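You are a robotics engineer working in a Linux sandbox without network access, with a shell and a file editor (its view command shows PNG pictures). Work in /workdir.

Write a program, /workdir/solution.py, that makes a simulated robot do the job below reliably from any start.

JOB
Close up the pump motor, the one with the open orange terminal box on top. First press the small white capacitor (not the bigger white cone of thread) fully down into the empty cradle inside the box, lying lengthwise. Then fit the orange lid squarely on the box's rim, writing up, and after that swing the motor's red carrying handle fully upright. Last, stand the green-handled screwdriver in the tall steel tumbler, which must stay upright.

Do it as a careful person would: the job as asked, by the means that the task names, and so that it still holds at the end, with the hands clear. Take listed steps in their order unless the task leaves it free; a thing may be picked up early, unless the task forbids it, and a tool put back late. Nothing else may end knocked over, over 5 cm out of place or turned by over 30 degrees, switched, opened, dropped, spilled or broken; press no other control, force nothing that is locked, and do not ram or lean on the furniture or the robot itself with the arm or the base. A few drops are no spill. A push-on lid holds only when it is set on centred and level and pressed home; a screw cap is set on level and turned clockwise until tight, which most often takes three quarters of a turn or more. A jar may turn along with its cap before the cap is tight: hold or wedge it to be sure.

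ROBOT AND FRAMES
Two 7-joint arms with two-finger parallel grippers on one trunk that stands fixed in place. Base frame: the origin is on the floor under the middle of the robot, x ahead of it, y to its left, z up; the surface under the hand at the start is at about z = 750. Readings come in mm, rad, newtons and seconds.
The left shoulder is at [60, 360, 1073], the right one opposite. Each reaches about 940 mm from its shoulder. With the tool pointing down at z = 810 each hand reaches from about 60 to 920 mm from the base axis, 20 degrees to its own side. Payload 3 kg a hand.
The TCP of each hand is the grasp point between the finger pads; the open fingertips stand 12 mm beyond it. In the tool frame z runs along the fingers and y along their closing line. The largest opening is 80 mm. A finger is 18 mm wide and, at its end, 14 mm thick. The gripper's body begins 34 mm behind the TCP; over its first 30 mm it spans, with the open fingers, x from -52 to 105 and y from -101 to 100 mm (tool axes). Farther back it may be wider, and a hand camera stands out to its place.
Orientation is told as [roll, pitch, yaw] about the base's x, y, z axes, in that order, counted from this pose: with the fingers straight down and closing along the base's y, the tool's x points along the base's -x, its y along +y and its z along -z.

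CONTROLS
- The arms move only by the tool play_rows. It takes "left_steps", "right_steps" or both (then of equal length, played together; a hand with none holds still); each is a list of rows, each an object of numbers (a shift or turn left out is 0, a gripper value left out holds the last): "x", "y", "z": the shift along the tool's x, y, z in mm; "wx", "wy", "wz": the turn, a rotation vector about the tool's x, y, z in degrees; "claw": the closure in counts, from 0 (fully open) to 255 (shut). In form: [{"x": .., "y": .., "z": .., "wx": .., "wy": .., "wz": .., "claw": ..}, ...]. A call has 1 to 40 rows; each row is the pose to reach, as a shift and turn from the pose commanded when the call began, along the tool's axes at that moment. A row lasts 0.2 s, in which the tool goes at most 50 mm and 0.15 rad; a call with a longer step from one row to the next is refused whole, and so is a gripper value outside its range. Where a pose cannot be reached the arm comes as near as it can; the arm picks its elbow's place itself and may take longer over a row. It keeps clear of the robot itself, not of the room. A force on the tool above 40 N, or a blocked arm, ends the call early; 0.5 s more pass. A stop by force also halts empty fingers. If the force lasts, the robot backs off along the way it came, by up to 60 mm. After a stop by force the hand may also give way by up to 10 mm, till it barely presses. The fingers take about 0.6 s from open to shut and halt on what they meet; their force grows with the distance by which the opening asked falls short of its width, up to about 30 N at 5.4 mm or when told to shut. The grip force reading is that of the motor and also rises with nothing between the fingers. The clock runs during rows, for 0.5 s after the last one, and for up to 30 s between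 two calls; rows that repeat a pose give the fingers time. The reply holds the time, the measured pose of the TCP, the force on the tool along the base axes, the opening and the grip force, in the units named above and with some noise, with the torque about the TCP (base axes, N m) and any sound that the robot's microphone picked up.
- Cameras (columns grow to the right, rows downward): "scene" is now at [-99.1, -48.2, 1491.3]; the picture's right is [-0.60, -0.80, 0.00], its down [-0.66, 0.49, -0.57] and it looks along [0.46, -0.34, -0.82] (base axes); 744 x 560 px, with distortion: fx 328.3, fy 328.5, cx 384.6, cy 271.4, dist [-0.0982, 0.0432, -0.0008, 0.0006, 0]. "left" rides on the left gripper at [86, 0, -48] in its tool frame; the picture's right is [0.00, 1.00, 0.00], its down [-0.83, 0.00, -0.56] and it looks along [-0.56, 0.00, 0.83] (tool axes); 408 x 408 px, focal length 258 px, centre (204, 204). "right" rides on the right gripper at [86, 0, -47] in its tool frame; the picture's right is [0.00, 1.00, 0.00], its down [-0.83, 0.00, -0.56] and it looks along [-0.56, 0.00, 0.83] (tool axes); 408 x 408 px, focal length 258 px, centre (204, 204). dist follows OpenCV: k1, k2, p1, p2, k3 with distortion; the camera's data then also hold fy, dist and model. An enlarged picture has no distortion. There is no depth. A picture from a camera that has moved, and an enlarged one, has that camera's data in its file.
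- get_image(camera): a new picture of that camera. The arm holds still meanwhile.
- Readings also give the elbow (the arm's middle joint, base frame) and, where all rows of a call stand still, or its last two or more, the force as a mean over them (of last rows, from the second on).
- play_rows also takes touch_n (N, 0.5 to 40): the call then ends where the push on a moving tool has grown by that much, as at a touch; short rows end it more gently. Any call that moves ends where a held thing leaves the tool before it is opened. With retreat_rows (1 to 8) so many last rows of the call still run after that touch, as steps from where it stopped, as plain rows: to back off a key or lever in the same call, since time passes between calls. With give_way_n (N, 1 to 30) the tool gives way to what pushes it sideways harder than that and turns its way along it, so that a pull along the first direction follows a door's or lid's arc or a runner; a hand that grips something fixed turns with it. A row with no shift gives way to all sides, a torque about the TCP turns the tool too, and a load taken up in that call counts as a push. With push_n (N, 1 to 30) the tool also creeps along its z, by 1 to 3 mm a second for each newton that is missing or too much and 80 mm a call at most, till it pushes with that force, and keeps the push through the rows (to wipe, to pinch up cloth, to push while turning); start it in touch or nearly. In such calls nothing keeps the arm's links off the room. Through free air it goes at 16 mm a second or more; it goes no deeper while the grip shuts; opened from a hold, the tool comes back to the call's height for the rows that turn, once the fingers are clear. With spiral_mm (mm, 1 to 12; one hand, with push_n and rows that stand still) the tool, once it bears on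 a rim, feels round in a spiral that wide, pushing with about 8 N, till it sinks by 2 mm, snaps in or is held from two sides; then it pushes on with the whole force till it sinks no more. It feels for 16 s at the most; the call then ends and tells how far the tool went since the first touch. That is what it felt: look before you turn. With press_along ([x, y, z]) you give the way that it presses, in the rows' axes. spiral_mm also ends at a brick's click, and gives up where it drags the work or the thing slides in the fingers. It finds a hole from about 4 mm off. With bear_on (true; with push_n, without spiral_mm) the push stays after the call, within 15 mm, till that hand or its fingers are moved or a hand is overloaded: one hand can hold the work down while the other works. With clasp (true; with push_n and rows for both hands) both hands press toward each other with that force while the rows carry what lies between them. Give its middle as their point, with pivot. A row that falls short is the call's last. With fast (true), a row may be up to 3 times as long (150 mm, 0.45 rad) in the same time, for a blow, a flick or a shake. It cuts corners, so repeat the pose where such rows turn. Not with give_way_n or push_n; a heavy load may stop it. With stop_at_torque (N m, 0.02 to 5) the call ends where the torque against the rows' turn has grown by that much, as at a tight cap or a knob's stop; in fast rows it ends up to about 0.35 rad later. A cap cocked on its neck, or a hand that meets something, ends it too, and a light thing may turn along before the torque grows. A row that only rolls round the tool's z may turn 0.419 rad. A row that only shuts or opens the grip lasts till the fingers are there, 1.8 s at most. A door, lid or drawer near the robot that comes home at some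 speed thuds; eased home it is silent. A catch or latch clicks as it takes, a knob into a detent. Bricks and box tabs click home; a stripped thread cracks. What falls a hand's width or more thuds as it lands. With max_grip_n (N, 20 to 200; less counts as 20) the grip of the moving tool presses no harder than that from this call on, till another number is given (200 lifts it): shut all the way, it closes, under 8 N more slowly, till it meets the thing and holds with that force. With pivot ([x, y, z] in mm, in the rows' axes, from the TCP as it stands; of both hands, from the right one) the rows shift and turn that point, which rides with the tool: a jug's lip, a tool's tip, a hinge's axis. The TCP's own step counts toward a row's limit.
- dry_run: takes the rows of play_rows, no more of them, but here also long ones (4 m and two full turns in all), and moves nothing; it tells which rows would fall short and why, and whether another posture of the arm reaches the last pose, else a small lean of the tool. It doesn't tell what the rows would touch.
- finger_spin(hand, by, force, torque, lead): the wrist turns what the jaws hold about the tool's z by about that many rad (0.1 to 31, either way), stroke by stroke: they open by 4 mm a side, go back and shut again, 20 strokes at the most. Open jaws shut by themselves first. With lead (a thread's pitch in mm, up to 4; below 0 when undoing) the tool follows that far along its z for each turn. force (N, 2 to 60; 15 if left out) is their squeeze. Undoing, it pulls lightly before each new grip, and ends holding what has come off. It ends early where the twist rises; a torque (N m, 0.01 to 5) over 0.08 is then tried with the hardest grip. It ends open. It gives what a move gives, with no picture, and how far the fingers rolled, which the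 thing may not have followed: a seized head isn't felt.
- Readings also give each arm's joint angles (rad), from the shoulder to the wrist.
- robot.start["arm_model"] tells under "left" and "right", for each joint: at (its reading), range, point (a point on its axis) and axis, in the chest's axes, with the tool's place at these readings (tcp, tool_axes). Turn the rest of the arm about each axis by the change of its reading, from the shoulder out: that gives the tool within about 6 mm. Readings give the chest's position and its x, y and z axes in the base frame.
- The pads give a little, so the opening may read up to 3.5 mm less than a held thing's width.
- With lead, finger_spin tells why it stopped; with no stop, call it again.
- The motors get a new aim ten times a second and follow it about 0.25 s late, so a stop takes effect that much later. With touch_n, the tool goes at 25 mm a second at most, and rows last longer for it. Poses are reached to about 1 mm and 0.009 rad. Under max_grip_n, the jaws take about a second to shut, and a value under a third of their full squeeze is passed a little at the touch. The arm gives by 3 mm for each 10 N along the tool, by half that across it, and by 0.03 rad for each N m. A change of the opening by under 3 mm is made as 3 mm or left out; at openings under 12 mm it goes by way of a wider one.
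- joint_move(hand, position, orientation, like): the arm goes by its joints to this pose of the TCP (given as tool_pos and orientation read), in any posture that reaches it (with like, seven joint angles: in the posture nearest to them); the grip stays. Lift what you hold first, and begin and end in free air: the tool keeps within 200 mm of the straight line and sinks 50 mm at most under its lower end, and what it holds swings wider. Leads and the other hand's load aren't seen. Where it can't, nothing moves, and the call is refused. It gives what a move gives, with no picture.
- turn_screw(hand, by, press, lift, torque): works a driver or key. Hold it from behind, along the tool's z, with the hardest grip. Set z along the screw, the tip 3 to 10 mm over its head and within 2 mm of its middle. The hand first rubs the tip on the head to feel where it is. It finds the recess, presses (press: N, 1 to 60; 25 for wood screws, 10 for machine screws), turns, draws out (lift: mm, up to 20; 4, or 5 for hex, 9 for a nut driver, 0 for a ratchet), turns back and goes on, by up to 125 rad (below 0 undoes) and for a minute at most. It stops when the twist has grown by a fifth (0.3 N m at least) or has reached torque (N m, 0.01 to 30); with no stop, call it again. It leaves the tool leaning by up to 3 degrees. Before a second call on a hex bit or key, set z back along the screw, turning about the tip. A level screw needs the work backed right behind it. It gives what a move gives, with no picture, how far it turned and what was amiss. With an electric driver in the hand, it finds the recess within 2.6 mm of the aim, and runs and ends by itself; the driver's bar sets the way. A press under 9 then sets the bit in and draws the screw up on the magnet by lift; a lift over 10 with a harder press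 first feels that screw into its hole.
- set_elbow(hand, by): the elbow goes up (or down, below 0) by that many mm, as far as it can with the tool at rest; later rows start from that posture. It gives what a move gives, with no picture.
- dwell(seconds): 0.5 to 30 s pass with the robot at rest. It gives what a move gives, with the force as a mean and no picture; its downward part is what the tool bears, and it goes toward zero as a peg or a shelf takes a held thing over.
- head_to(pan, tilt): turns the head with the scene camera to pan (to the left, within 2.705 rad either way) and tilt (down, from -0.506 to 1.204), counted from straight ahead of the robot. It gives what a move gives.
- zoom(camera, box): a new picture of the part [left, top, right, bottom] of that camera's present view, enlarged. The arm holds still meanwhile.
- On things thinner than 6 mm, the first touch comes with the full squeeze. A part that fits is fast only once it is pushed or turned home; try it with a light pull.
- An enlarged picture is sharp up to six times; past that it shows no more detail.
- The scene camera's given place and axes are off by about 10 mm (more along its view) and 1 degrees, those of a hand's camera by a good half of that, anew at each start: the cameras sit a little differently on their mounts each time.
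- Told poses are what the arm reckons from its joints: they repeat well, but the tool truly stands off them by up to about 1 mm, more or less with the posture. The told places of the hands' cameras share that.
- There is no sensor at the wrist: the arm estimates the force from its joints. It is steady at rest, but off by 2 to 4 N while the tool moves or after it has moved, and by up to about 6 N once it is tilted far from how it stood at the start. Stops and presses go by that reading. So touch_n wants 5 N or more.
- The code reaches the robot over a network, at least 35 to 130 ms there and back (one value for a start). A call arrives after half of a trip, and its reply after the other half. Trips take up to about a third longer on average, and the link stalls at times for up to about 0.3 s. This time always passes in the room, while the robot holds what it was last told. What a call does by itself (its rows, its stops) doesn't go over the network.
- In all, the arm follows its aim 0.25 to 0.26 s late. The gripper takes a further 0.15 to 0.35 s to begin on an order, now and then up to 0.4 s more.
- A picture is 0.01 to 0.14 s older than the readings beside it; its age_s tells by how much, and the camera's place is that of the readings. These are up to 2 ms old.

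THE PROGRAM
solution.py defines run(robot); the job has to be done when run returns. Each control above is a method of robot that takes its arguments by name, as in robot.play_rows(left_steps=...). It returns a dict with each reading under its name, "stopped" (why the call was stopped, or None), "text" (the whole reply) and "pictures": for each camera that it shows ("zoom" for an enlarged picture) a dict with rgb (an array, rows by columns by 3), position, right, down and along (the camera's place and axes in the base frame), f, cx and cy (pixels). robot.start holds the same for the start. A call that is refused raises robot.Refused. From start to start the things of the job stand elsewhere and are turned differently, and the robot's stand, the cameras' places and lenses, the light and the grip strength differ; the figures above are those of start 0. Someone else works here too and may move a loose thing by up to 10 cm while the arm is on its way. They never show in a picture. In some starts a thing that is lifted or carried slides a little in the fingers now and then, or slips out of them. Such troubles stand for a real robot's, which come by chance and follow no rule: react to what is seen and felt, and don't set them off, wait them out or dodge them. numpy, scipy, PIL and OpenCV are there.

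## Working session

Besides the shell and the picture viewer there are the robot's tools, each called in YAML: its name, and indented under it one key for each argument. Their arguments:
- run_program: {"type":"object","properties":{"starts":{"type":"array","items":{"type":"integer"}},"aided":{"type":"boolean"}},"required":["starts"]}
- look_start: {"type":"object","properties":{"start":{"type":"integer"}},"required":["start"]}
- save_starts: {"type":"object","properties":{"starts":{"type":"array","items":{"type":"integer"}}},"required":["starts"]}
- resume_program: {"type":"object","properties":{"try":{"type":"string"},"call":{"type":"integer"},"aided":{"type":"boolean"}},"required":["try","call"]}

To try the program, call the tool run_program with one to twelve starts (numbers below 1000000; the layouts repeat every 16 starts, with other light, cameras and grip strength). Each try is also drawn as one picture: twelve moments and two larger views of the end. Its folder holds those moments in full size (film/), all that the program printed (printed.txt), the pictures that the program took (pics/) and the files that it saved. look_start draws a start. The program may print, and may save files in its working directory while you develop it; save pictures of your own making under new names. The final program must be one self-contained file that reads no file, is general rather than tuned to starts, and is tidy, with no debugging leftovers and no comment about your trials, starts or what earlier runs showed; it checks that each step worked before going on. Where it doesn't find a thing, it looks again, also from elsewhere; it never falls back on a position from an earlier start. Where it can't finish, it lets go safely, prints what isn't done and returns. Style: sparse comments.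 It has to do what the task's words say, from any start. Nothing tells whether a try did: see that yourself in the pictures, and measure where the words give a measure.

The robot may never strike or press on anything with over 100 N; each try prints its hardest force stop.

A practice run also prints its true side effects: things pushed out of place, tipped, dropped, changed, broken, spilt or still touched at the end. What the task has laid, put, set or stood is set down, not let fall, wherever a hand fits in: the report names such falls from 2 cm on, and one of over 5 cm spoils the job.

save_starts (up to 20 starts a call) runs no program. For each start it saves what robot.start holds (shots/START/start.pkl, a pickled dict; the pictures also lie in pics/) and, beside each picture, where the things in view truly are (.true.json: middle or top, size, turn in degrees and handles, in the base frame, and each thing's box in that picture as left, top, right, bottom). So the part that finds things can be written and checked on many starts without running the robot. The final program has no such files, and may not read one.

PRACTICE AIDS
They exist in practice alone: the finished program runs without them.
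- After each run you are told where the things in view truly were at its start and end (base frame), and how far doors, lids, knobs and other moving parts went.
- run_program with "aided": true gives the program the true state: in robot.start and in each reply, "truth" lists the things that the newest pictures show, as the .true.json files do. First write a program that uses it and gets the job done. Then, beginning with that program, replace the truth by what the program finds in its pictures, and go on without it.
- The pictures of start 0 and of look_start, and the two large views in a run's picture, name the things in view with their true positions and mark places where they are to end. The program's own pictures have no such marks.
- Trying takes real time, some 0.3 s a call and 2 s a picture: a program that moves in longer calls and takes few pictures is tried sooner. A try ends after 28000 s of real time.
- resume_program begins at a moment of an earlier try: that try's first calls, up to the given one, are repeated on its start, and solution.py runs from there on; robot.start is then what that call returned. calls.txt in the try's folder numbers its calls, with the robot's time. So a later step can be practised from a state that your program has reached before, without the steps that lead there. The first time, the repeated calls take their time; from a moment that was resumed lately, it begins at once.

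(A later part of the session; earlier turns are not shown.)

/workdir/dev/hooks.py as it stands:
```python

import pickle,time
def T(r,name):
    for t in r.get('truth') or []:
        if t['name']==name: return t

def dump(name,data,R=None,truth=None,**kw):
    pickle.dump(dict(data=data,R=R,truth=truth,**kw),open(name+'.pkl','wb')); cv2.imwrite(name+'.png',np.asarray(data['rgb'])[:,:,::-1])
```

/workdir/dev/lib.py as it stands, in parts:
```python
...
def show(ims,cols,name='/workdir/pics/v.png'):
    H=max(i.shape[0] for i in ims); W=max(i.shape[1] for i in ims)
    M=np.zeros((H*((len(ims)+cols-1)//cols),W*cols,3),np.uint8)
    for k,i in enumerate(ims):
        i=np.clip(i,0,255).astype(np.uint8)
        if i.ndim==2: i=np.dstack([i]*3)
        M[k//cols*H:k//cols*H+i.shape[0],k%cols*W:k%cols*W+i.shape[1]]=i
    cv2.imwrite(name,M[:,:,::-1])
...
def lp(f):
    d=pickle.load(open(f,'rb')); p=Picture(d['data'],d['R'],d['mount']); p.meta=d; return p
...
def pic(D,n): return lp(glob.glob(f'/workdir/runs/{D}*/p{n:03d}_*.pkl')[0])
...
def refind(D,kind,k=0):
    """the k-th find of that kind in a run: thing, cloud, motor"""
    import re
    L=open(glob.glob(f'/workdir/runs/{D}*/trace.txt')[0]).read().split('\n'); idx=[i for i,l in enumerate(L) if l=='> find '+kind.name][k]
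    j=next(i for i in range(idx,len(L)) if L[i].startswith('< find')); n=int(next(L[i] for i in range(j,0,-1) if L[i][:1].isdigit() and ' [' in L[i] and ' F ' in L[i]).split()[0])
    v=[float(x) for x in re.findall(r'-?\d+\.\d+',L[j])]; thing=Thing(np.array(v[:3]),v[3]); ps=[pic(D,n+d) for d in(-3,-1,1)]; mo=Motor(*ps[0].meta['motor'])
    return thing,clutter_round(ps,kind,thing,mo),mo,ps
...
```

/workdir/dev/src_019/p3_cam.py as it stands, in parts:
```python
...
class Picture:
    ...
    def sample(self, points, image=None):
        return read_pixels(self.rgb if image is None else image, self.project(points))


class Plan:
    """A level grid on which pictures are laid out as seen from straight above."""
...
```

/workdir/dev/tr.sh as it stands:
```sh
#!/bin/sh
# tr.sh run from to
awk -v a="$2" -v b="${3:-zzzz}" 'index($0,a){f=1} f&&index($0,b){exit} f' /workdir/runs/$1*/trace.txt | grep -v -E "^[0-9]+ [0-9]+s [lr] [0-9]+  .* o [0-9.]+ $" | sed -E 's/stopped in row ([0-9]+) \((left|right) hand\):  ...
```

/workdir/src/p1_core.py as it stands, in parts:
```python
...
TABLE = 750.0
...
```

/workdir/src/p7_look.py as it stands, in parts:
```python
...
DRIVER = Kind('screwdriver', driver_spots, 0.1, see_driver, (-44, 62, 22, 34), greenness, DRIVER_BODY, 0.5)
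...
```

run_program:
  starts: [27,75,51,52,53,54]
  aided: true

```text
start 27: the program ran to its end; ended at 505 s after 269 calls; force stops 0; side effects: none; picture: runs/024_start27/film.png
truly, at the start (base frame, mm): new capacitor middle [750.0, 18.0, 766.0], turned -90.0 degrees; capacitor cradle top [565.0, -132.0, 869.0], turned -79.0 degrees; terminal box lid middle [545.0, 28.0, 763.0], turned 14.0 degrees; terminal box rim top [579.0, -129.0, 902.0], turned -79.0 degrees; carrying handle middle [636.0, -118.0, 862.0], turned to -110.0 degrees (shut -110.0, open 0.0); green screwdriver middle [900.0, -189.0, 760.0], turned -90.0 degrees; steel tumbler middle [535.0, -405.0, 807.0], turned 9.0 degrees; motor fan middle [566.0, -60.0, 812.0], turned to 0.0 degrees (shut 0.0, open 360.0); rusty casing bolt middle [564.0, 173.0, 753.0], turned 90.0 degrees; casing bolt middle [546.0, 161.0, 753.0], turned 124.0 degrees; casing bolt middle [596.0, 202.0, 753.0], turned -34.0 degrees; 13 mm steel nut middle [530.0, 145.0, 753.0], turned -90.0 degrees; shaft seal middle [706.0, 83.0, 753.0], turned -90.0 degrees; cotton string middle [629.0, 254.0, 752.0]; stepped coil former middle [763.0, 299.0, 817.0], turned -90.0 degrees; black motor cable middle [645.0, -94.0, 809.0]
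truly, at the end (base frame, mm): capacitor cradle top [564.0, -133.0, 869.0], turned -80.0 degrees; terminal box lid middle [578.0, -131.0, 912.0], turned 100.0 degrees; terminal box rim top [578.0, -131.0, 902.0], turned -80.0 degrees; carrying handle middle [579.0, -130.0, 945.0], turned to -0.7 degrees (shut -110.0, open 0.0); green screwdriver middle [540.0, -414.0, 833.0], turned 129.0 degrees; steel tumbler middle [535.0, -405.0, 807.0], turned 10.0 degrees
truly, parts that move: carrying handle turns from -110 (shut) to 0 (open) degrees: -110 at the start, -110 to -0.7 on the way, -0.7 at the end; motor fan turns from 0 (shut) to 360 (open) degrees: 0 at the start, 0 to 0 on the way, -0 at the end; pliers handle turns from 0 (shut) to 30 (open) degrees: -0 at the start, -0 to -0 on the way, -0 at the end; cooler motor shaft turns from 0 (shut) to 360 (open) degrees: -0 at the start, -0 to -0 on the way, -0 at the end
ready_driver: something is in the way of the hand

start 75: the program ran to its end; ended at 503 s after 283 calls; force stops 0; side effects: motor was pushed out of place; blue lead was pushed out of place; red lead was pushed out of place; picture: runs/024_start75/film.png
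truly, at the start (base frame, mm): new capacitor middle [750.0, 18.0, 766.0], turned -90.0 degrees; capacitor cradle top [565.0, -132.0, 869.0], turned -79.0 degrees; terminal box lid middle [545.0, 28.0, 763.0], turned 14.0 degrees; terminal box rim top [579.0, -129.0, 902.0], turned -79.0 degrees; carrying handle middle [636.0, -118.0, 862.0], turned to -110.0 degrees (shut -110.0, open 0.0); green screwdriver middle [900.0, -189.0, 760.0], turned -90.0 degrees; steel tumbler middle [535.0, -405.0, 807.0], turned 9.0 degrees; motor fan middle [566.0, -60.0, 812.0], turned to 0.0 degrees (shut 0.0, open 360.0); white thread middle [516.0, -353.0, 751.0]; thick cotton string middle [549.0, -342.0, 752.0]; pump motor middle [583.0, -148.0, 826.0], turned -79.0 degrees; black motor cable middle [645.0, -94.0, 809.0]; long tie bolt middle [614.0, -418.0, 753.0], turned -126.0 degrees; thin wire offcut middle [634.0, -420.0, 757.0]; 13 mm steel nut middle [530.0, 145.0, 753.0], turned -90.0 degrees; casing bolt middle [546.0, 161.0, 753.0], turned 124.0 degrees
truly, at the end (base frame, mm): new capacitor middle [583.0, -198.0, 886.0], turned -132.0 degrees; capacitor cradle top [583.0, -198.0, 869.0], turned -132.0 degrees; terminal box lid middle [593.0, -208.0, 912.0], turned 48.0 degrees; terminal box rim top [594.0, -207.0, 902.0], turned -132.0 degrees; carrying handle middle [638.0, -247.0, 899.0], turned to -75.4 degrees (shut -110.0, open 0.0); green screwdriver middle [831.0, -171.0, 761.0], turned -55.0 degrees; steel tumbler middle [535.0, -405.0, 807.0], turned 9.0 degrees
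truly, parts that move: carrying handle turns from -110 (shut) to 0 (open) degrees: -110 at the start, -110 to -75.1 on the way, -75.4 at the end; motor fan turns from 0 (shut) to 360 (open) degrees: 0 at the start, -0.7 to 0 on the way, -0.7 at the end; pliers handle turns from 0 (shut) to 30 (open) degrees: -0 at the start, -0 to -0 on the way, -0 at the end; cooler motor shaft turns from 0 (shut) to 360 (open) degrees: -0 at the start, -0 to -0 on the way, 0 at the end
raise_handle: the handle is not to be seen
raise_handle: the handle is not to be seen
raise_handle: the handle is not to be seen
raise_handle: the handle is not to be seen
Not done: the handle, the screwdriver

start 51: the program ran to its end; ended at 358 s after 194 calls; force stops 0; side effects: none; picture: runs/024_start51/film.png
truly, at the start (base frame, mm): new capacitor middle [568.0, 174.0, 766.0], turned 21.0 degrees; capacitor cradle top [465.0, -132.0, 869.0], turned -79.0 degrees; terminal box lid middle [482.0, 22.0, 763.0], turned 3.0 degrees; terminal box rim top [479.0, -129.0, 902.0], turned -79.0 degrees; carrying handle middle [536.0, -118.0, 862.0], turned to -110.0 degrees (shut -110.0, open 0.0); green screwdriver middle [800.0, -189.0, 760.0], turned -90.0 degrees; steel tumbler middle [461.0, -436.0, 807.0], turned -90.0 degrees; motor fan middle [466.0, -60.0, 812.0], turned to 0.0 degrees (shut 0.0, open 360.0); casing bolt middle [496.0, 202.0, 753.0], turned -34.0 degrees; rusty casing bolt middle [464.0, 173.0, 753.0], turned 90.0 degrees; stepped coil former middle [663.0, 299.0, 817.0], turned -90.0 degrees; casing bolt middle [446.0, 161.0, 753.0], turned 124.0 degrees; 13 mm steel nut middle [430.0, 145.0, 753.0], turned -90.0 degrees; shaft seal middle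 [606.0, 83.0, 753.0], turned -90.0 degrees; cotton string middle [529.0, 254.0, 752.0]; cotton string middle [514.0, 269.0, 753.0]
truly, at the end (base frame, mm): new capacitor middle [464.0, -131.0, 886.0], turned -77.0 degrees; capacitor cradle top [465.0, -132.0, 869.0], turned -79.0 degrees; terminal box lid middle [479.0, -130.0, 912.0], turned 101.0 degrees; terminal box rim top [479.0, -129.0, 902.0], turned -79.0 degrees; carrying handle middle [479.0, -129.0, 945.0], turned to -0.0 degrees (shut -110.0, open 0.0); green screwdriver middle [469.0, -442.0, 833.0], turned 122.0 degrees; steel tumbler middle [461.0, -436.0, 807.0], turned -90.0 degrees; 14 mm wrench socket middle [499.0, -643.0, 764.0], turned 129.0 degrees; yellow screwdriver middle [538.0, -710.0, 762.0], turned 3.0 degrees; steel gear middle [513.0, -603.0, 760.0], turned -90.0 degrees; round tin middle [525.0, -622.0, 766.0], turned -90.0 degrees; 17 mm wrench socket middle [543.0, -646.0, 766.0], turned 37.0 degrees; 12 mm wrench socket middle [559.0, -610.0, 769.0], turned -90.0 degrees
truly, parts that move: carrying handle turns from -110 (shut) to 0 (open) degrees: -110 at the start, -110 to 0 on the way, -0 at the end; motor fan turns from 0 (shut) to 360 (open) degrees: 0 at the start, 0 to 0 on the way, -0 at the end; pliers handle turns from 0 (shut) to 30 (open) degrees: -0 at the start, -0 to -0 on the way, -0 at the end; cooler motor shaft turns from 0 (shut) to 360 (open) degrees: -0 at the start, -0 to -0 on the way, -0 at the end

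start 52: the program ran to its end; ended at 310 s after 179 calls; force stops 0; side effects: none; picture: runs/024_start52/film.png
truly, at the start (base frame, mm): new capacitor middle [600.0, -32.0, 766.0], turned -90.0 degrees; capacitor cradle top [415.0, -182.0, 869.0], turned -79.0 degrees; terminal box lid middle [428.0, 7.0, 763.0], turned -91.0 degrees; terminal box rim top [429.0, -179.0, 902.0], turned -79.0 degrees; carrying handle middle [486.0, -168.0, 862.0], turned to -110.0 degrees (shut -110.0, open 0.0); green screwdriver middle [750.0, -239.0, 760.0], turned -90.0 degrees; steel tumbler middle [411.0, -486.0, 807.0], turned -90.0 degrees; black motor cable middle [495.0, -144.0, 809.0]; pump motor middle [433.0, -197.0, 826.0], turned -79.0 degrees; motor fan middle [416.0, -110.0, 812.0], turned to 0.0 degrees (shut 0.0, open 360.0); shaft seal middle [556.0, 33.0, 753.0], turned -90.0 degrees; lid screw middle [539.0, -54.0, 753.0], turned -118.0 degrees; lid screw middle [424.0, -362.0, 753.0], turned -68.0 degrees; lid screw middle [400.0, -355.0, 753.0], turned 2.0 degrees; lid screw middle [528.0, -61.0, 753.0], turned 62.0 degrees; small blue screwdriver middle [693.0, 5.0, 754.0], turned 79.0 degrees
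truly, at the end (base frame, mm): new capacitor middle [415.0, -181.0, 886.0], turned -79.0 degrees; capacitor cradle top [415.0, -182.0, 869.0], turned -79.0 degrees; terminal box lid middle [429.0, -180.0, 912.0], turned -79.0 degrees; terminal box rim top [429.0, -179.0, 902.0], turned -79.0 degrees; carrying handle middle [430.0, -179.0, 945.0], turned to -0.5 degrees (shut -110.0, open 0.0); green screwdriver middle [407.0, -495.0, 833.0], turned 95.0 degrees; steel tumbler middle [411.0, -485.0, 807.0], turned -90.0 degrees; 14 mm wrench socket middle [449.0, -693.0, 764.0], turned 129.0 degrees; steel gear middle [463.0, -653.0, 760.0], turned -90.0 degrees; round tin middle [475.0, -672.0, 766.0], turned -90.0 degrees; yellow screwdriver middle [488.0, -760.0, 762.0], turned 3.0 degrees; 17 mm wrench socket middle [493.0, -696.0, 766.0], turned 37.0 degrees; 12 mm wrench socket middle [509.0, -660.0, 769.0], turned -90.0 degrees; combination spanner middle [478.0, -504.0, 754.0], turned -107.0 degrees; thin wire offcut middle [475.0, -471.0, 755.0]; rewound stator middle [615.0, -655.0, 801.0], turned -90.0 degrees
truly, parts that move: carrying handle turns from -110 (shut) to 0 (open) degrees: -110 at the start, -110 to -0 on the way, -0.5 at the end; motor fan turns from 0 (shut) to 360 (open) degrees: 0 at the start, 0 to 0 on the way, -0 at the end; pliers handle turns from 0 (shut) to 30 (open) degrees: -0 at the start, -0 to -0 on the way, -0 at the end; cooler motor shaft turns from 0 (shut) to 360 (open) degrees: -0 at the start, -0 to -0 on the way, -0 at the end

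start 53: the program ran to its end; ended at 319 s after 173 calls; force stops 0; side effects: none; picture: runs/024_start53/film.png
truly, at the start (base frame, mm): new capacitor middle [700.0, 268.0, 766.0], turned -90.0 degrees; capacitor cradle top [515.0, 118.0, 869.0], turned -79.0 degrees; terminal box lid middle [510.0, 295.0, 763.0], turned 141.0 degrees; terminal box rim top [529.0, 121.0, 902.0], turned -79.0 degrees; carrying handle middle [586.0, 132.0, 862.0], turned to -110.0 degrees (shut -110.0, open 0.0); green screwdriver middle [850.0, 61.0, 760.0], turned -90.0 degrees; steel tumbler middle [511.0, -185.0, 807.0], turned -90.0 degrees; white thread cone middle [678.0, -97.0, 777.0], turned -69.0 degrees; teal wire middle [650.0, -87.0, 761.0]; teal wire middle [647.0, -54.0, 760.0]; red motor lead middle [704.0, 15.0, 776.0]; ceiling fan stator middle [767.0, -48.0, 765.0], turned -90.0 degrees; rusty 12 mm nut middle [606.0, -159.0, 753.0], turned -21.0 degrees; 18 mm steel washer middle [626.0, -170.0, 751.0], turned -90.0 degrees; red pliers middle [622.0, -37.0, 756.0], turned -151.0 degrees; thin wire offcut middle [584.0, -170.0, 757.0]
truly, at the end (base frame, mm): capacitor cradle top [515.0, 118.0, 869.0], turned -79.0 degrees; terminal box lid middle [529.0, 120.0, 912.0], turned 101.0 degrees; terminal box rim top [529.0, 121.0, 902.0], turned -79.0 degrees; carrying handle middle [529.0, 121.0, 945.0], turned to -0.0 degrees (shut -110.0, open 0.0); green screwdriver middle [511.0, -176.0, 832.0], turned -105.0 degrees; steel tumbler middle [511.0, -186.0, 807.0], turned -90.0 degrees; brass impeller middle [485.0, 502.0, 757.0], turned -90.0 degrees; ceiling fan cover middle [561.0, 672.0, 771.0], turned -90.0 degrees
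truly, parts that move: carrying handle turns from -110 (shut) to 0 (open) degrees: -110 at the start, -110 to 0 on the way, -0 at the end; motor fan turns from 0 (shut) to 360 (open) degrees: 0 at the start, 0 to 0 on the way, -0 at the end; pliers handle turns from 0 (shut) to 30 (open) degrees: -0 at the start, -0 to -0 on the way, -0 at the end

start 54: the program ran to its end; ended at 451 s after 252 calls; force stops 0; side effects: none; picture: runs/024_start54/film.png
truly, at the start (base frame, mm): new capacitor middle [700.0, 268.0, 766.0], turned -90.0 degrees; capacitor cradle top [515.0, 118.0, 869.0], turned -79.0 degrees; terminal box lid middle [537.0, 296.0, 763.0], turned 49.0 degrees; terminal box rim top [529.0, 121.0, 902.0], turned -79.0 degrees; carrying handle middle [586.0, 132.0, 862.0], turned to -110.0 degrees (shut -110.0, open 0.0); green screwdriver middle [850.0, 61.0, 760.0], turned -90.0 degrees; steel tumbler middle [511.0, -186.0, 807.0], turned -90.0 degrees; white thread cone middle [678.0, -97.0, 777.0], turned -69.0 degrees; teal wire middle [650.0, -88.0, 761.0]; teal wire middle [647.0, -54.0, 760.0]; 18 mm steel washer middle [626.0, -170.0, 751.0], turned -90.0 degrees; ceiling fan stator middle [767.0, -48.0, 765.0], turned -90.0 degrees; rusty 12 mm nut middle [606.0, -159.0, 753.0], turned -21.0 degrees; red motor lead middle [704.0, 15.0, 776.0]; thin wire offcut middle [584.0, -170.0, 757.0]; red pliers middle [622.0, -37.0, 756.0], turned -151.0 degrees
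truly, at the end (base frame, mm): capacitor cradle top [515.0, 118.0, 869.0], turned -79.0 degrees; terminal box lid middle [529.0, 120.0, 912.0], turned 101.0 degrees; terminal box rim top [529.0, 121.0, 902.0], turned -79.0 degrees; carrying handle middle [530.0, 121.0, 945.0], turned to -1.0 degrees (shut -110.0, open 0.0); green screwdriver middle [510.0, -196.0, 833.0], turned 43.0 degrees; steel tumbler middle [512.0, -185.0, 807.0], turned -90.0 degrees; brass impeller middle [485.0, 502.0, 757.0], turned -90.0 degrees; ceiling fan cover middle [561.0, 672.0, 771.0], turned -90.0 degrees
truly, parts that move: carrying handle turns from -110 (shut) to 0 (open) degrees: -110 at the start, -110 to 0 on the way, -1 at the end; motor fan turns from 0 (shut) to 360 (open) degrees: 0 at the start, 0 to 0 on the way, -0 at the end; pliers handle turns from 0 (shut) to 30 (open) degrees: -0 at the start, -0 to -0 on the way, -0 at the end; tester dial turns from 0 (shut) to 110 (open) degrees: 0 at the start, 0 to 0 on the way, 0 at the end
stand_driver: it slipped out of the fingers
stand_driver: something is in the way of the hand
```

```bash
cd /workdir && dev/tr.sh 024_start75 "> ready_driver" "> raise_handle" | grep -v "^choose None" | cut -c1-200 | grep -v -E "^[0-9]+ [0-9]+s r 1  .*sd \[[^]]*\]$"; echo; echo -----;  dev/tr.sh 024_start27 "> ready_driver" "> stand_driver" | grep -v "^choose None" | cut -c1-200 | grep -v -E "^[0-9]+ [0-9]+s r 1  .*sd \[[^]]*\]$"
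```

```text
> ready_driver
> find screwdriver
< find ([900.2,-136.1,760.5],270.2,3945) cpu 3.5
> rake_driver
choose right cost 11.9 gap 15 links 27 slack 5 yaw 91 [ 0.15  0.17 -0.97] [857.6,-135.3,778] cpu 3.7
# recheck 0.76 [0.3 0.5 0. ] -0.2
137 242s r 5 {'touch_n': 6} [859.5,-134.6,777.7] F [-1.9,-2,6.4] o 79.9 
# rake -47.0442927735653 [ 857.88026004 -134.85080069  777.95841155] [ 859.5 -134.6  777.7] True
138 243s r 3 {'push_n': 6} [859.1,-134.6,777.7] F [0.1,-0.9,5.2] o 79.9 
> find screwdriver
< find ([873.9,-135.5,760.5],275.2,2819) cpu 0.8
> rake_driver
choose right cost 6.9 gap 16 links 31 slack 10 yaw 91 [ 0.1   0.17 -0.98] [843.3,-133.8,776.1] cpu 6.1
# recheck 0.70 [0.1 0.3 0. ] -0.2
158 277s r 4 {'touch_n': 6} [842.3,-133.7,774.5] F [0.2,0.3,2.3] o 79.9 
# rake -21.173953084451796 [ 843.38812308 -133.49519094  776.12608818] [ 842.3 -133.7  774.5] False
> find screwdriver
< find ([842,-140.1,760.5],286.7,2073) cpu 0.6
choose right cost 3.4 gap 13 links 9 slack 12 yaw -73 [ 0.13  0.04 -0.99] [837,-127.1,768.4] cpu 0.3
choose left cost 1.6 gap 10 links 143 slack 22 yaw -76 [-0.35 -0.33 -0.87] [654.4,-114.2,910.3] cpu 0.1
> swing_handle
choose right cost 4.6 gap 8 links 72 slack 52 yaw -108 [-0.6   0.72 -0.35] [660.1,-147.9,856.7] cpu 0.4
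177 311s r 5 {'touch_n': 6} [660.5,-148,856.3] F [1.4,-1.6,0.7] o 27.2 
179 315s r 10 {'touch_n': 18} [661.6,-147.6,905.9] F [-0.3,-1.3,-4.5] o 16.3  handle [-75.9]
# handle angle 66.0
> find screwdriver
< find ([841.8,-139.4,760.5],286.7,3388) cpu 0.6
> rake_driver
choose right cost 3.0 gap 14 links 31 slack 16 yaw 110 [-0.04  0.26 -0.96] [816.8,-149.8,773.8] cpu 6.4
# recheck 0.69 [-0.1 -0.1  0. ] 0.3
197 348s r 4 {'touch_n': 6} [816.3,-149.5,773] F [-0.6,-0.7,0.6] o 79.9 
# rake 12.044361445801428 [ 816.6640331  -149.89988574  773.80796554] [ 816.3 -149.5  773. ] False
> find screwdriver
< find ([830.8,-144.4,760.5],291.6,1491) cpu 0.7
> rake_driver
choose right cost 1.3 gap 21 links 27 slack 18 yaw 110 [-0.06  0.16 -0.98] [807.1,-151.7,770.4] cpu 7.5
# recheck 0.62 [-0.6  0.6  0. ] 0.8
216 381s r 4 {'touch_n': 6} [805.8,-151,770.3] F [-1,-0.4,1.1] o 79.9 
# rake 26.329802840169577 [ 806.49605597 -151.07820922  770.38052664] [ 805.8 -151.   770.3] False
> find screwdriver
< find ([818.7,-150.6,760.5],297.9,1548) cpu 0.8
choose right cost 10.2 gap 5 links 10 slack 27 yaw -62 [ 0.06  0.03 -1.  ] [811.6,-138.5,768.5] cpu 1.3
choose left cost 1.2 gap 9 links 149 slack 23 yaw -76 [-0.36 -0.33 -0.87] [651.4,-114.7,918.2] cpu 0.4
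> take_driver
# recheck 0.66 [-0.  -0.5  0. ] 0.7
236 413s r 7 {'touch_n': 6} [811.8,-138.4,768.3] F [-1.3,1.6,1.8] o 34.0  sd [845,-196,760,-63,0]
238 426s r 35 {'touch_n': 12} [765.2,-109.1,900.9] F [-1.6,0.4,-2.3] o 22.8  sd [796,-165,876,-62,21] inhand [-66.7,-0,15.8]

-----
> ready_driver
> find screwdriver
< find ([901.3,-134.6,760.5],270.3,3798) cpu 3.8
> rake_driver
choose right cost 11.8 gap 13 links 32 slack 7 yaw 91 [ 0.15  0.26 -0.95] [858.7,-135,778.5] cpu 2.4
# recheck 0.73 [-0.7 -0.   0. ] -0.5
126 225s r 5 {'touch_n': 6} [858,-135.3,783.6] F [0.1,-0.3,-2] o 79.9 STOP5 
# ready_driver: something is in the way of the hand
> withdraw
127 228s r 10 {'touch_n': 15} [850.8,-147.2,827.3] F [-2.3,0.3,-2.8] o 79.9 
> ready_driver
> find screwdriver
< find ([901,-134.7,760.5],270.1,3034) cpu 0.8
> rake_driver
choose right cost 12.3 gap 13 links 23 slack 6 yaw -88 [ 0.15  0.34 -0.93] [858.3,-124.4,778.9] cpu 3.3
# recheck 0.87 [-1.1 -0.7  0. ] 0.5
139 252s r 5 {'touch_n': 6} [857.8,-124.8,778.9] F [-1.3,-0.3,-1.6] o 79.9 STOP5 
# rake -48.36130319650488 [ 857.17851338 -125.06706602  778.92038651] [ 857.8 -124.8  778.9] True
140 254s r 3 {'push_n': 6} [859.6,-123.4,778.1] F [-3.7,-0.9,3.3] o 79.9  sd [902,-187,760,-90,0]
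> find screwdriver
< find ([876.8,-132,760.5],274.1,3750) cpu 0.8
> rake_driver
choose right cost 7.2 gap 15 links 30 slack 6 yaw 91 [ 0.1   0.17 -0.98] [846.1,-130.5,776.1] cpu 3.2
# recheck 0.73 [-1.3  0.6  0. ] -0.0
160 291s r 4 {'touch_n': 6} [844.8,-129.2,776.9] F [-2.1,0.2,-1.9] o 79.9 
# rake -25.253533820185112 [ 844.80220329 -129.91230969  776.12608818] [ 844.8 -129.2  776.9] False
> find screwdriver
< find ([846.2,-135.2,760.5],284.8,1608) cpu 0.9
choose right cost 3.8 gap 12 links 9 slack 6 yaw -75 [ 0.13  0.04 -0.99] [841.5,-121.9,768.4] cpu 0.3
choose left cost 1.6 gap 10 links 143 slack 21 yaw -76 [-0.35 -0.33 -0.87] [655.6,-113.1,910.3] cpu 0.2
> swing_handle
choose right cost 4.6 gap 8 links 72 slack 50 yaw -107 [-0.6   0.72 -0.35] [661.5,-146.8,856.7] cpu 0.4
179 325s r 5 {'touch_n': 6} [661,-146.2,856] F [-1.7,-1.3,-1.2] o 27.2 
181 329s r 10 {'touch_n': 18} [662.2,-146.2,905.3] F [-4.5,-1.4,-6.9] o 16.2  handle [-76.7]
# handle angle 79.0
> find screwdriver
< find ([846,-134.4,760.5],284.9,3341) cpu 0.9
choose right cost 5.7 gap 12 links 12 slack 6 yaw -75 [ 0.13  0.04 -0.99] [843.5,-128.9,768.4] cpu 0.2
choose left cost 2.5 gap 12 links 119 slack 26 yaw 110 [-0.37 -0.58 -0.72] [663.1,-137.4,900.4] cpu 0.3
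> take_driver
# recheck 0.82 [-0.3 -1.8  0. ] 0.2
198 350s r 7 {'touch_n': 6} [843.3,-130.6,769.2] F [0.8,-1.8,3.4] o 34.0 
200 359s r 40 {'touch_n': 12} [791,-67.2,890.9] F [-0.7,0.1,-2.2] o 22.3  sd [807,-122,874,-75,8] inhand [-58.9,0.1,9]
201 360s r 2 {'touch_n': 12} [788.8,-65.6,900.1] F [-0.9,-0.2,-3.3] o 22.3  sd [805,-120,884,-75,8] inhand [-58.4,0.5,8.3]
> raise_handle
202 366s r 27  [619.4,-688.9,1066.1] F [-1.1,0.5,-1.2] o 22.3  sd [677,-689,1057,0,8] inhand [-57.6,0.2,9.2]
# handle angle 93.0
> swing_handle
choose left cost 2.9 gap 9 links 109 slack 15 yaw -68 [-0.42 -0.59 -0.68] [664.6,-137.1,880.9] cpu 0.3
209 381s l 1  [677.4,-121.2,897.8] F [-2.5,0.4,-1.3] o 26.8  handle [-88.8]
210 384s l 5 {'touch_n': 6} [663.8,-138,880.7] F [-2.2,-0.4,-0.4] o 26.8  handle [-94.1]
211 385s l 1  [661.8,-138.8,879.5] F [-5.5,-0.3,0.4] o 15.1  handle [-96.5]
212 390s l 22 {'touch_n': 18} [597.3,-150.2,969.2] F [3,2.4,0.4] o 16.0  handle [-13.3]
213 393s l 11 {'touch_n': 9} [579.6,-153.2,970.5] F [-0.2,0.8,4.9] o 15.7  handle [-0.9]
# handle angle 0.0
```

View /workdir/runs/024_start75/film.png

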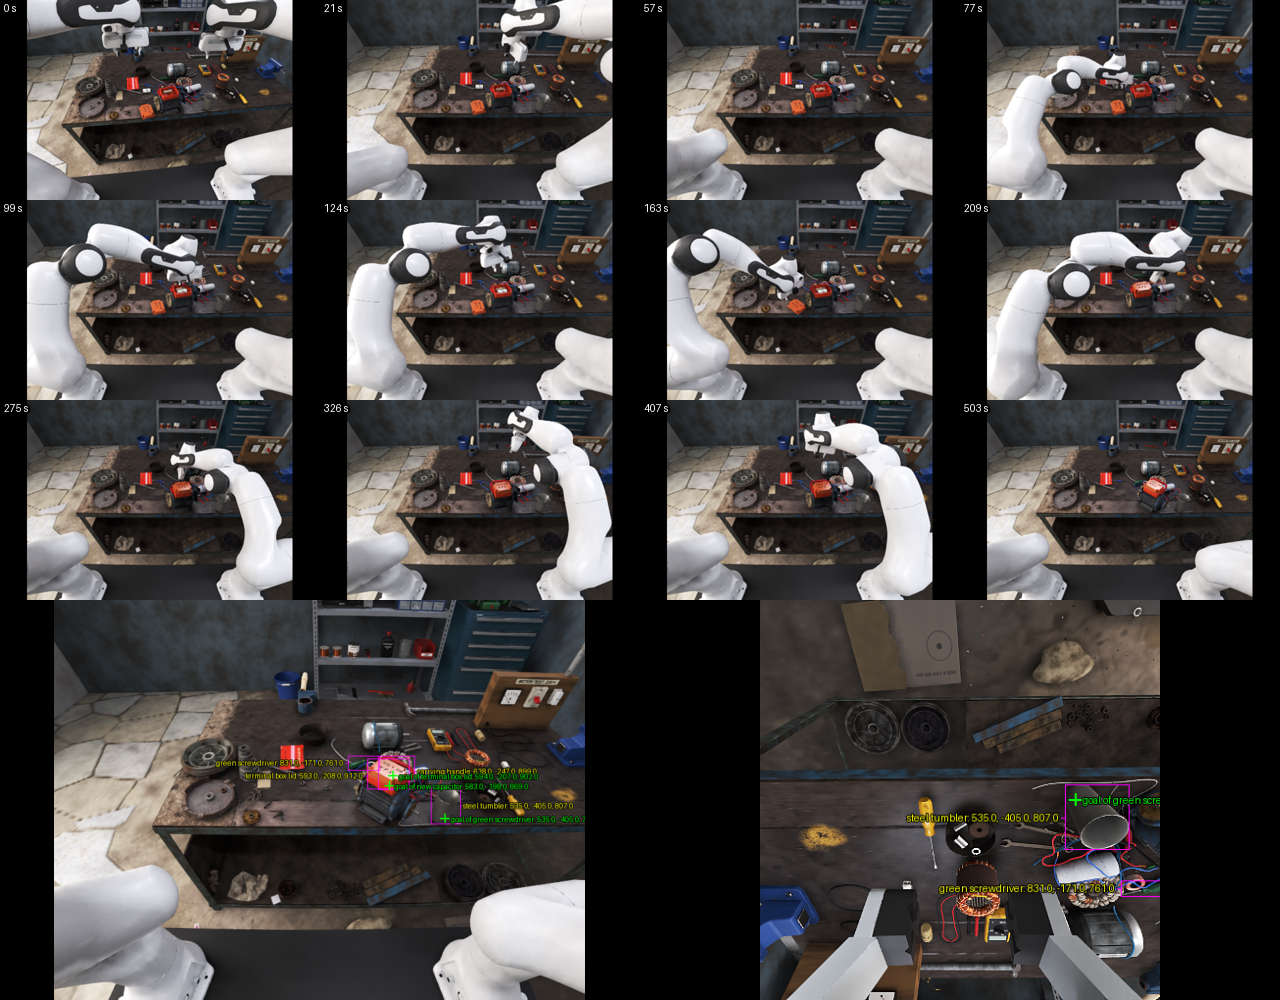

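```bash
cd /workdir && awk '/> take_driver/{f=1} f' runs/024_start75/trace.txt | head -16 | cut -c1-260; grep -n "^23[5-9]\|^24[0-3]" runs/024_start75/joints.txt | cut -c1-200; ls runs/024_start75/ | tail -30 | tr '\n' ' '
```

```text
> take_driver
232 407s r 24  [797.2, -124.1, 1015.2] F [-0.7, 1.6, 0.7] o 34.0 
233 410s r 13  [811.7, -139.2, 838.4] F [-0.3, -0.5, 0.6] o 34.0 
# recheck 0.66 [-0.  -0.5  0. ] 0.7
235 411s r 2  [811.6, -138.8, 798.8] F [-1.8, 0.0, 0.2] o 34.0 
236 413s r 7 {'touch_n': 6} [811.8, -138.4, 768.3] F [-1.3, 1.6, 1.8] o 34.0  sd [845.0, -196.0, 760.0, -63.0, 0]
237 418s r 1  [811.8, -138.5, 768.2] F [-0.8, 1.3, 0.7] o 24.1  sd [843.0, -197.0, 761.0, -62.0, 4]
238 426s r 35 {'touch_n': 12} [765.2, -109.1, 900.9] F [-1.6, 0.4, -2.3] o 22.8  sd [796.0, -165.0, 876.0, -62.0, 21] inhand [-66.7, -0.0, 15.8]
> raise_handle
239 431s r 24  [617.3, -689.1, 1066.2] F [-0.9, 4.0, -2.4] o 21.4  cap [583.0, -198.0, 886.0, -132.0, 0] inhand [33.0, 490.3, 182.7] lid [593.0, -208.0, 912.0, 48.0, 0] inhand [23.0, 480.4, 156.7] box [594.0, -207.0, 902.0, -132.0, 0] inhand [22.0, 481.3, 166.
240 437s l 27  [624.5, -132.9, 1108.0] F [0.4, -0.4, 0.2] o 39.8 
242 440s l 9  [575.1, -152.8, 1107.8] F [0.5, -0.6, -0.5] o 39.8 
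# handle angle None
244 442s l 7  [631.4, -61.8, 1131.0] F [-0.4, -0.7, 0.2] o 39.8 
246 444s l 5  [568.2, -74.4, 1130.8] F [-0.3, 0.3, -0.2] o 39.8 
# handle angle None
158:235 right 0.464 1.114 -0.297 1.072 0.347 0.934 1.22 811.6 -138.8 798.8 0.068 0.001 -1.084
159:236 right 0.454 1.176 -0.286 1.031 0.349 0.909 1.223 811.8 -138.4 768.3 0.068 0.001 -1.084
160:237 right 0.454 1.176 -0.286 1.031 0.351 0.909 1.222 811.8 -138.5 768.2 0.066 0.002 -1.082
161:238 right 0.483 0.806 -0.239 1.33 0.382 1.007 1.206 765.2 -109.1 900.9 0.068 0.14 -1.084
162:239 right -0.101 0.346 -0.501 1.663 0.18 1.182 -0.648 617.3 -689.1 1066.2 0.005 0.002 0.002
163:240 left 0.496 0.752 0.478 0.929 -0.449 1.52 -1.548 624.5 -132.9 1108.0 0.005 0.128 -2.428
164:242 left 0.599 0.733 0.398 0.92 -0.354 1.62 -0.817 575.1 -152.8 1107.8 -0.004 0.127 -1.728
p207_find.pkl p208_find.pkl p210_find.pkl p212_find.pkl p214_recheck.pkl p226_find.pkl p227_find.pkl p229_find.pkl p231_find.pkl p234_recheck.pkl p241_sight_handle.pkl p243_sight_handle.pkl p245_sight_handle.pkl p247_sight_handle.pkl p250_sight_handle.pkl p252_sight_handle.pkl p254_sight_handle.pkl p256_sight_handle.pkl p259_sight_handle.pkl p261_sight_handle.pkl p263_sight_handle.pkl p265_sight_handle.pkl p268_sight_handle.pkl p270_sight_handle.pkl p272_sight_handle.pkl p274_sight_handle.pkl pics printed.txt solution.py trace.txt 
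```

```bash
cd /workdir && ls runs/024_start75/ | grep find | tr '\n' ' '; cat > dev/t.py <<'E'
exec(open('/workdir/dev/lib.py').read())
ims=[]
for k in (0,2,4,5):
    th,cl,mo,ps=refind('024_start75',DRIVER,k)
    p=pic('024_start75',ps[0].meta and int([os.path.basename(f)[1:4] for f in sorted(glob.glob('/workdir/runs/024_start75/p*_find.pkl')) if np.allclose(lp(f).position,ps[0].position) ][0]))
    pl=Plan([810,-170,TABLE+10],150,0.5); ims.append(p.sample(pl.points)[::-1])
show(ims,2)
E
python dev/t.py
```

```text
p029_find.pkl p030_find.pkl p032_find.pkl p034_find.pkl p075_find.pkl p076_find.pkl p078_find.pkl p080_find.pkl p088_find.pkl p089_find.pkl p091_find.pkl p093_find.pkl p128_find.pkl p129_find.pkl p131_find.pkl p133_find.pkl p149_find.pkl p150_find.pkl p152_find.pkl p154_find.pkl p168_find.pkl p169_find.pkl p171_find.pkl p173_find.pkl p187_find.pkl p188_find.pkl p190_find.pkl p192_find.pkl p207_find.pkl p208_find.pkl p210_find.pkl p212_find.pkl p226_find.pkl p227_find.pkl p229_find.pkl p231_find.pkl 
```

View /workdir/pics/v.png

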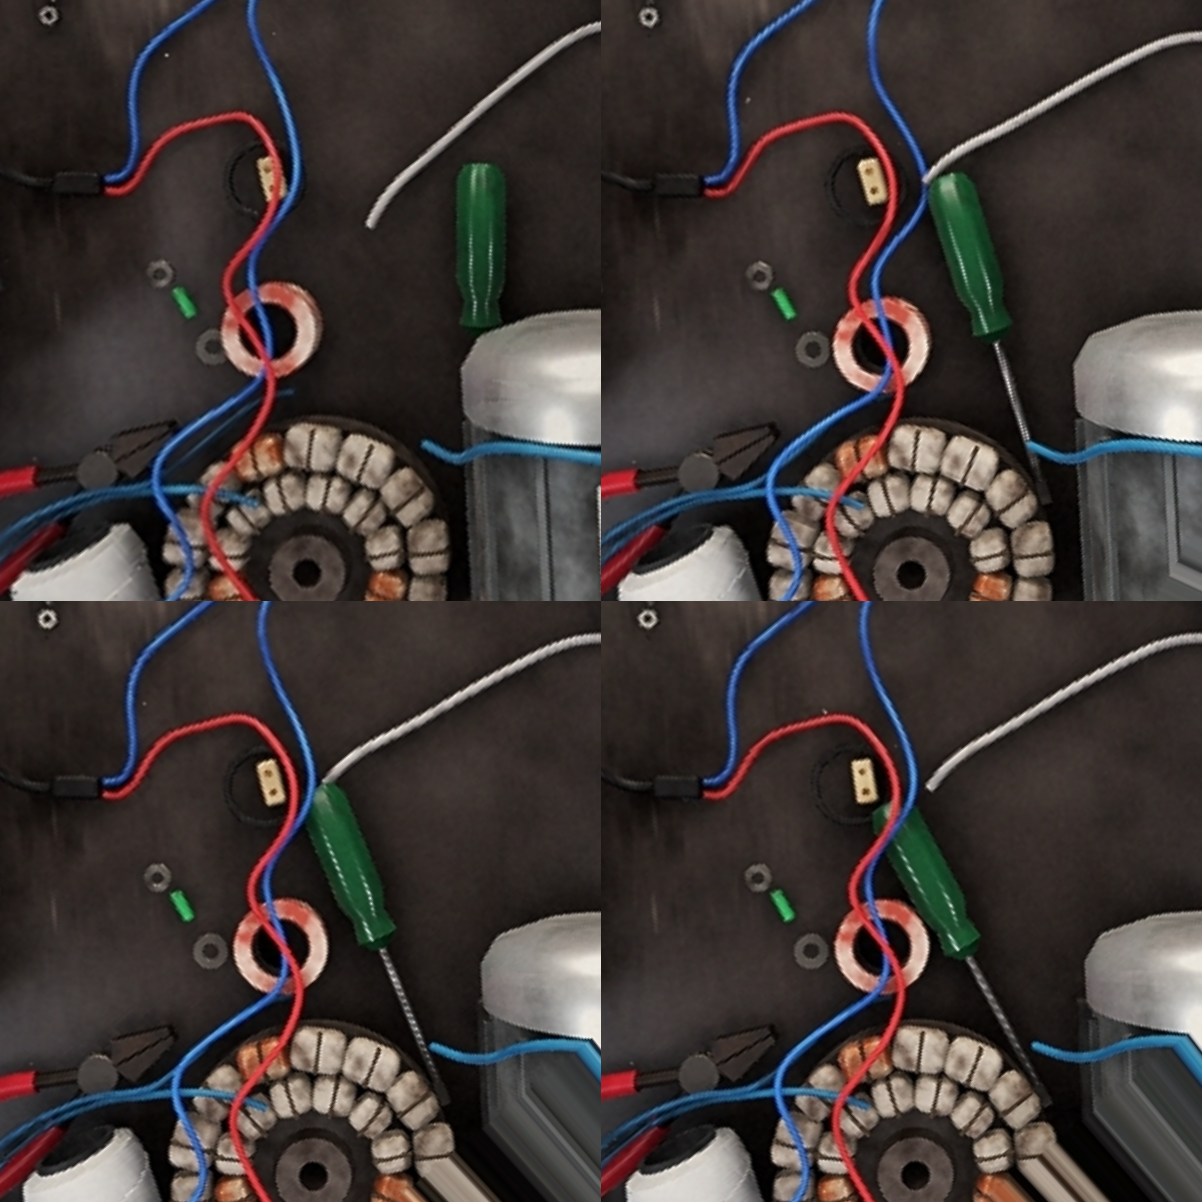

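```bash
cd /workdir && dev/tr.sh 024_start54 "> stand_driver" "> sight_tumbler" | grep -v "^choose None" | cut -c1-200; grep -h -A1 "^# handle angle" runs/02[134]*/trace.txt | grep "handle angle" | sort | uniq -c | sort -k5 -n | tr '\n' ';'; cat > dev/t.py <<'E'
exec(open('/workdir/dev/lib.py').read())
ims=[]
for D,k in (('024_start54',1),('024_start54',2),('023_start62',2),('023_start56',2),('023_start48',2),('024_start27',4)):
    th,cl,mo,ps=refind(D,DRIVER,k)
    pl=Plan([*th.centre[:2],TABLE+10],100,0.5); ims.append(ps[0].sample(pl.points)[::-1])
show(ims,3)
E
python dev/t.py
```

```text
> stand_driver
> find tumbler
< find ([515.1,-183.1,864],0,4210) cpu 2.0
> find screwdriver
< find ([850.3,113.4,760.5],270.3,1898) cpu 0.6
choose left cost 3.2 gap 22 links 27 slack 12 yaw -91 [ 0.13 -0.31 -0.94] [849,127.4,769.4] cpu 0.3
> take_driver
# recheck 0.91 [-0.2 -1.5  0. ] 0.0
173 295s l 7 {'touch_n': 6} [848.9,125.8,769.4] F [3,-0.2,-1.3] o 34.4 
175 298s l 40 {'touch_n': 12} [844.6,141,792.9] F [1.8,-0.3,-0.3] o 0.0 STOP9 the held thing left the tool;  sd [839,79,760,-101,60] inhand [-55.6,-9,42.3]
# stand_driver: it slipped out of the fingers
> withdraw
177 302s l 9 {'touch_n': 15} [838.9,148.6,837.5] F [1.9,-0.9,-2.6] o 10.0 
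> stand_driver
# stand overlap 0.00
> find tumbler
< find ([516.1,-183.5,864],0,4179) cpu 0.5
> find screwdriver
< find ([849.7,130,760.5],259.9,1721) cpu 0.7
choose left cost 3.7 gap 25 links 36 slack 5 yaw -101 [ 0.1  -0.2  -0.98] [851.1,144,768.6] cpu 0.1
> take_driver
# recheck 0.88 [-0.  -0.7  0. ] -0.2
202 346s l 7 {'touch_n': 6} [851.3,143.6,772.7] F [1.5,-1.1,0.5] o 34.0 STOP7 
# stand_driver: something is in the way of the hand
> withdraw
204 350s l 10 {'touch_n': 15} [846.7,151.8,816.4] F [1.9,-2,-1.7] o 44.0 
> stand_driver
# stand overlap 0.00
> find tumbler
< find ([515.9,-183.1,864],0,3535) cpu 0.7
> find screwdriver
< find ([849.8,129.7,760.5],259.8,1430) cpu 0.6
choose left cost 7.1 gap 17 links 46 slack 4 yaw -102 [ 0.08 -0.33 -0.94] [849.6,135.9,769.4] cpu 0.1
> take_driver
# recheck 0.93 [-0.3 -0.9  0. ] -0.4
230 396s l 6 {'touch_n': 6} [848.9,134.6,769.4] F [3.2,-0.9,0.3] o 34.0 
232 405s l 40 {'touch_n': 12} [830.5,219.5,891.9] F [1.7,-1.6,-1.2] o 22.4  sd [821,166,875,-101,61] inhand [-50.7,-1.3,25.9]
233 406s l 2 {'touch_n': 12} [828.6,221.7,901.3] F [1.6,-1.8,-2.2] o 22.4  sd [819,168,884,-101,61] inhand [-50.8,-1.3,26.3]
      8 # handle angle None;      9 # handle angle 0.0;      5 # handle angle 1.0;      2 # handle angle 2.0;      1 # handle angle 6.0;      1 # handle angle 9.0;      1 # handle angle 56.0;      1 # handle angle 66.0;      1 # handle angle 79.0;      1 # handle angle 93.0;      2 # handle angle 102.0;      2 # handle angle 103.0;      7 # handle angle 104.0;      3 # handle angle 105.0;      1 # handle angle 106.0;      4 # handle angle 108.0;      2 # handle angle 109.0;      1 # handle angle 110.0;      1 # handle angle 111.0;
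```

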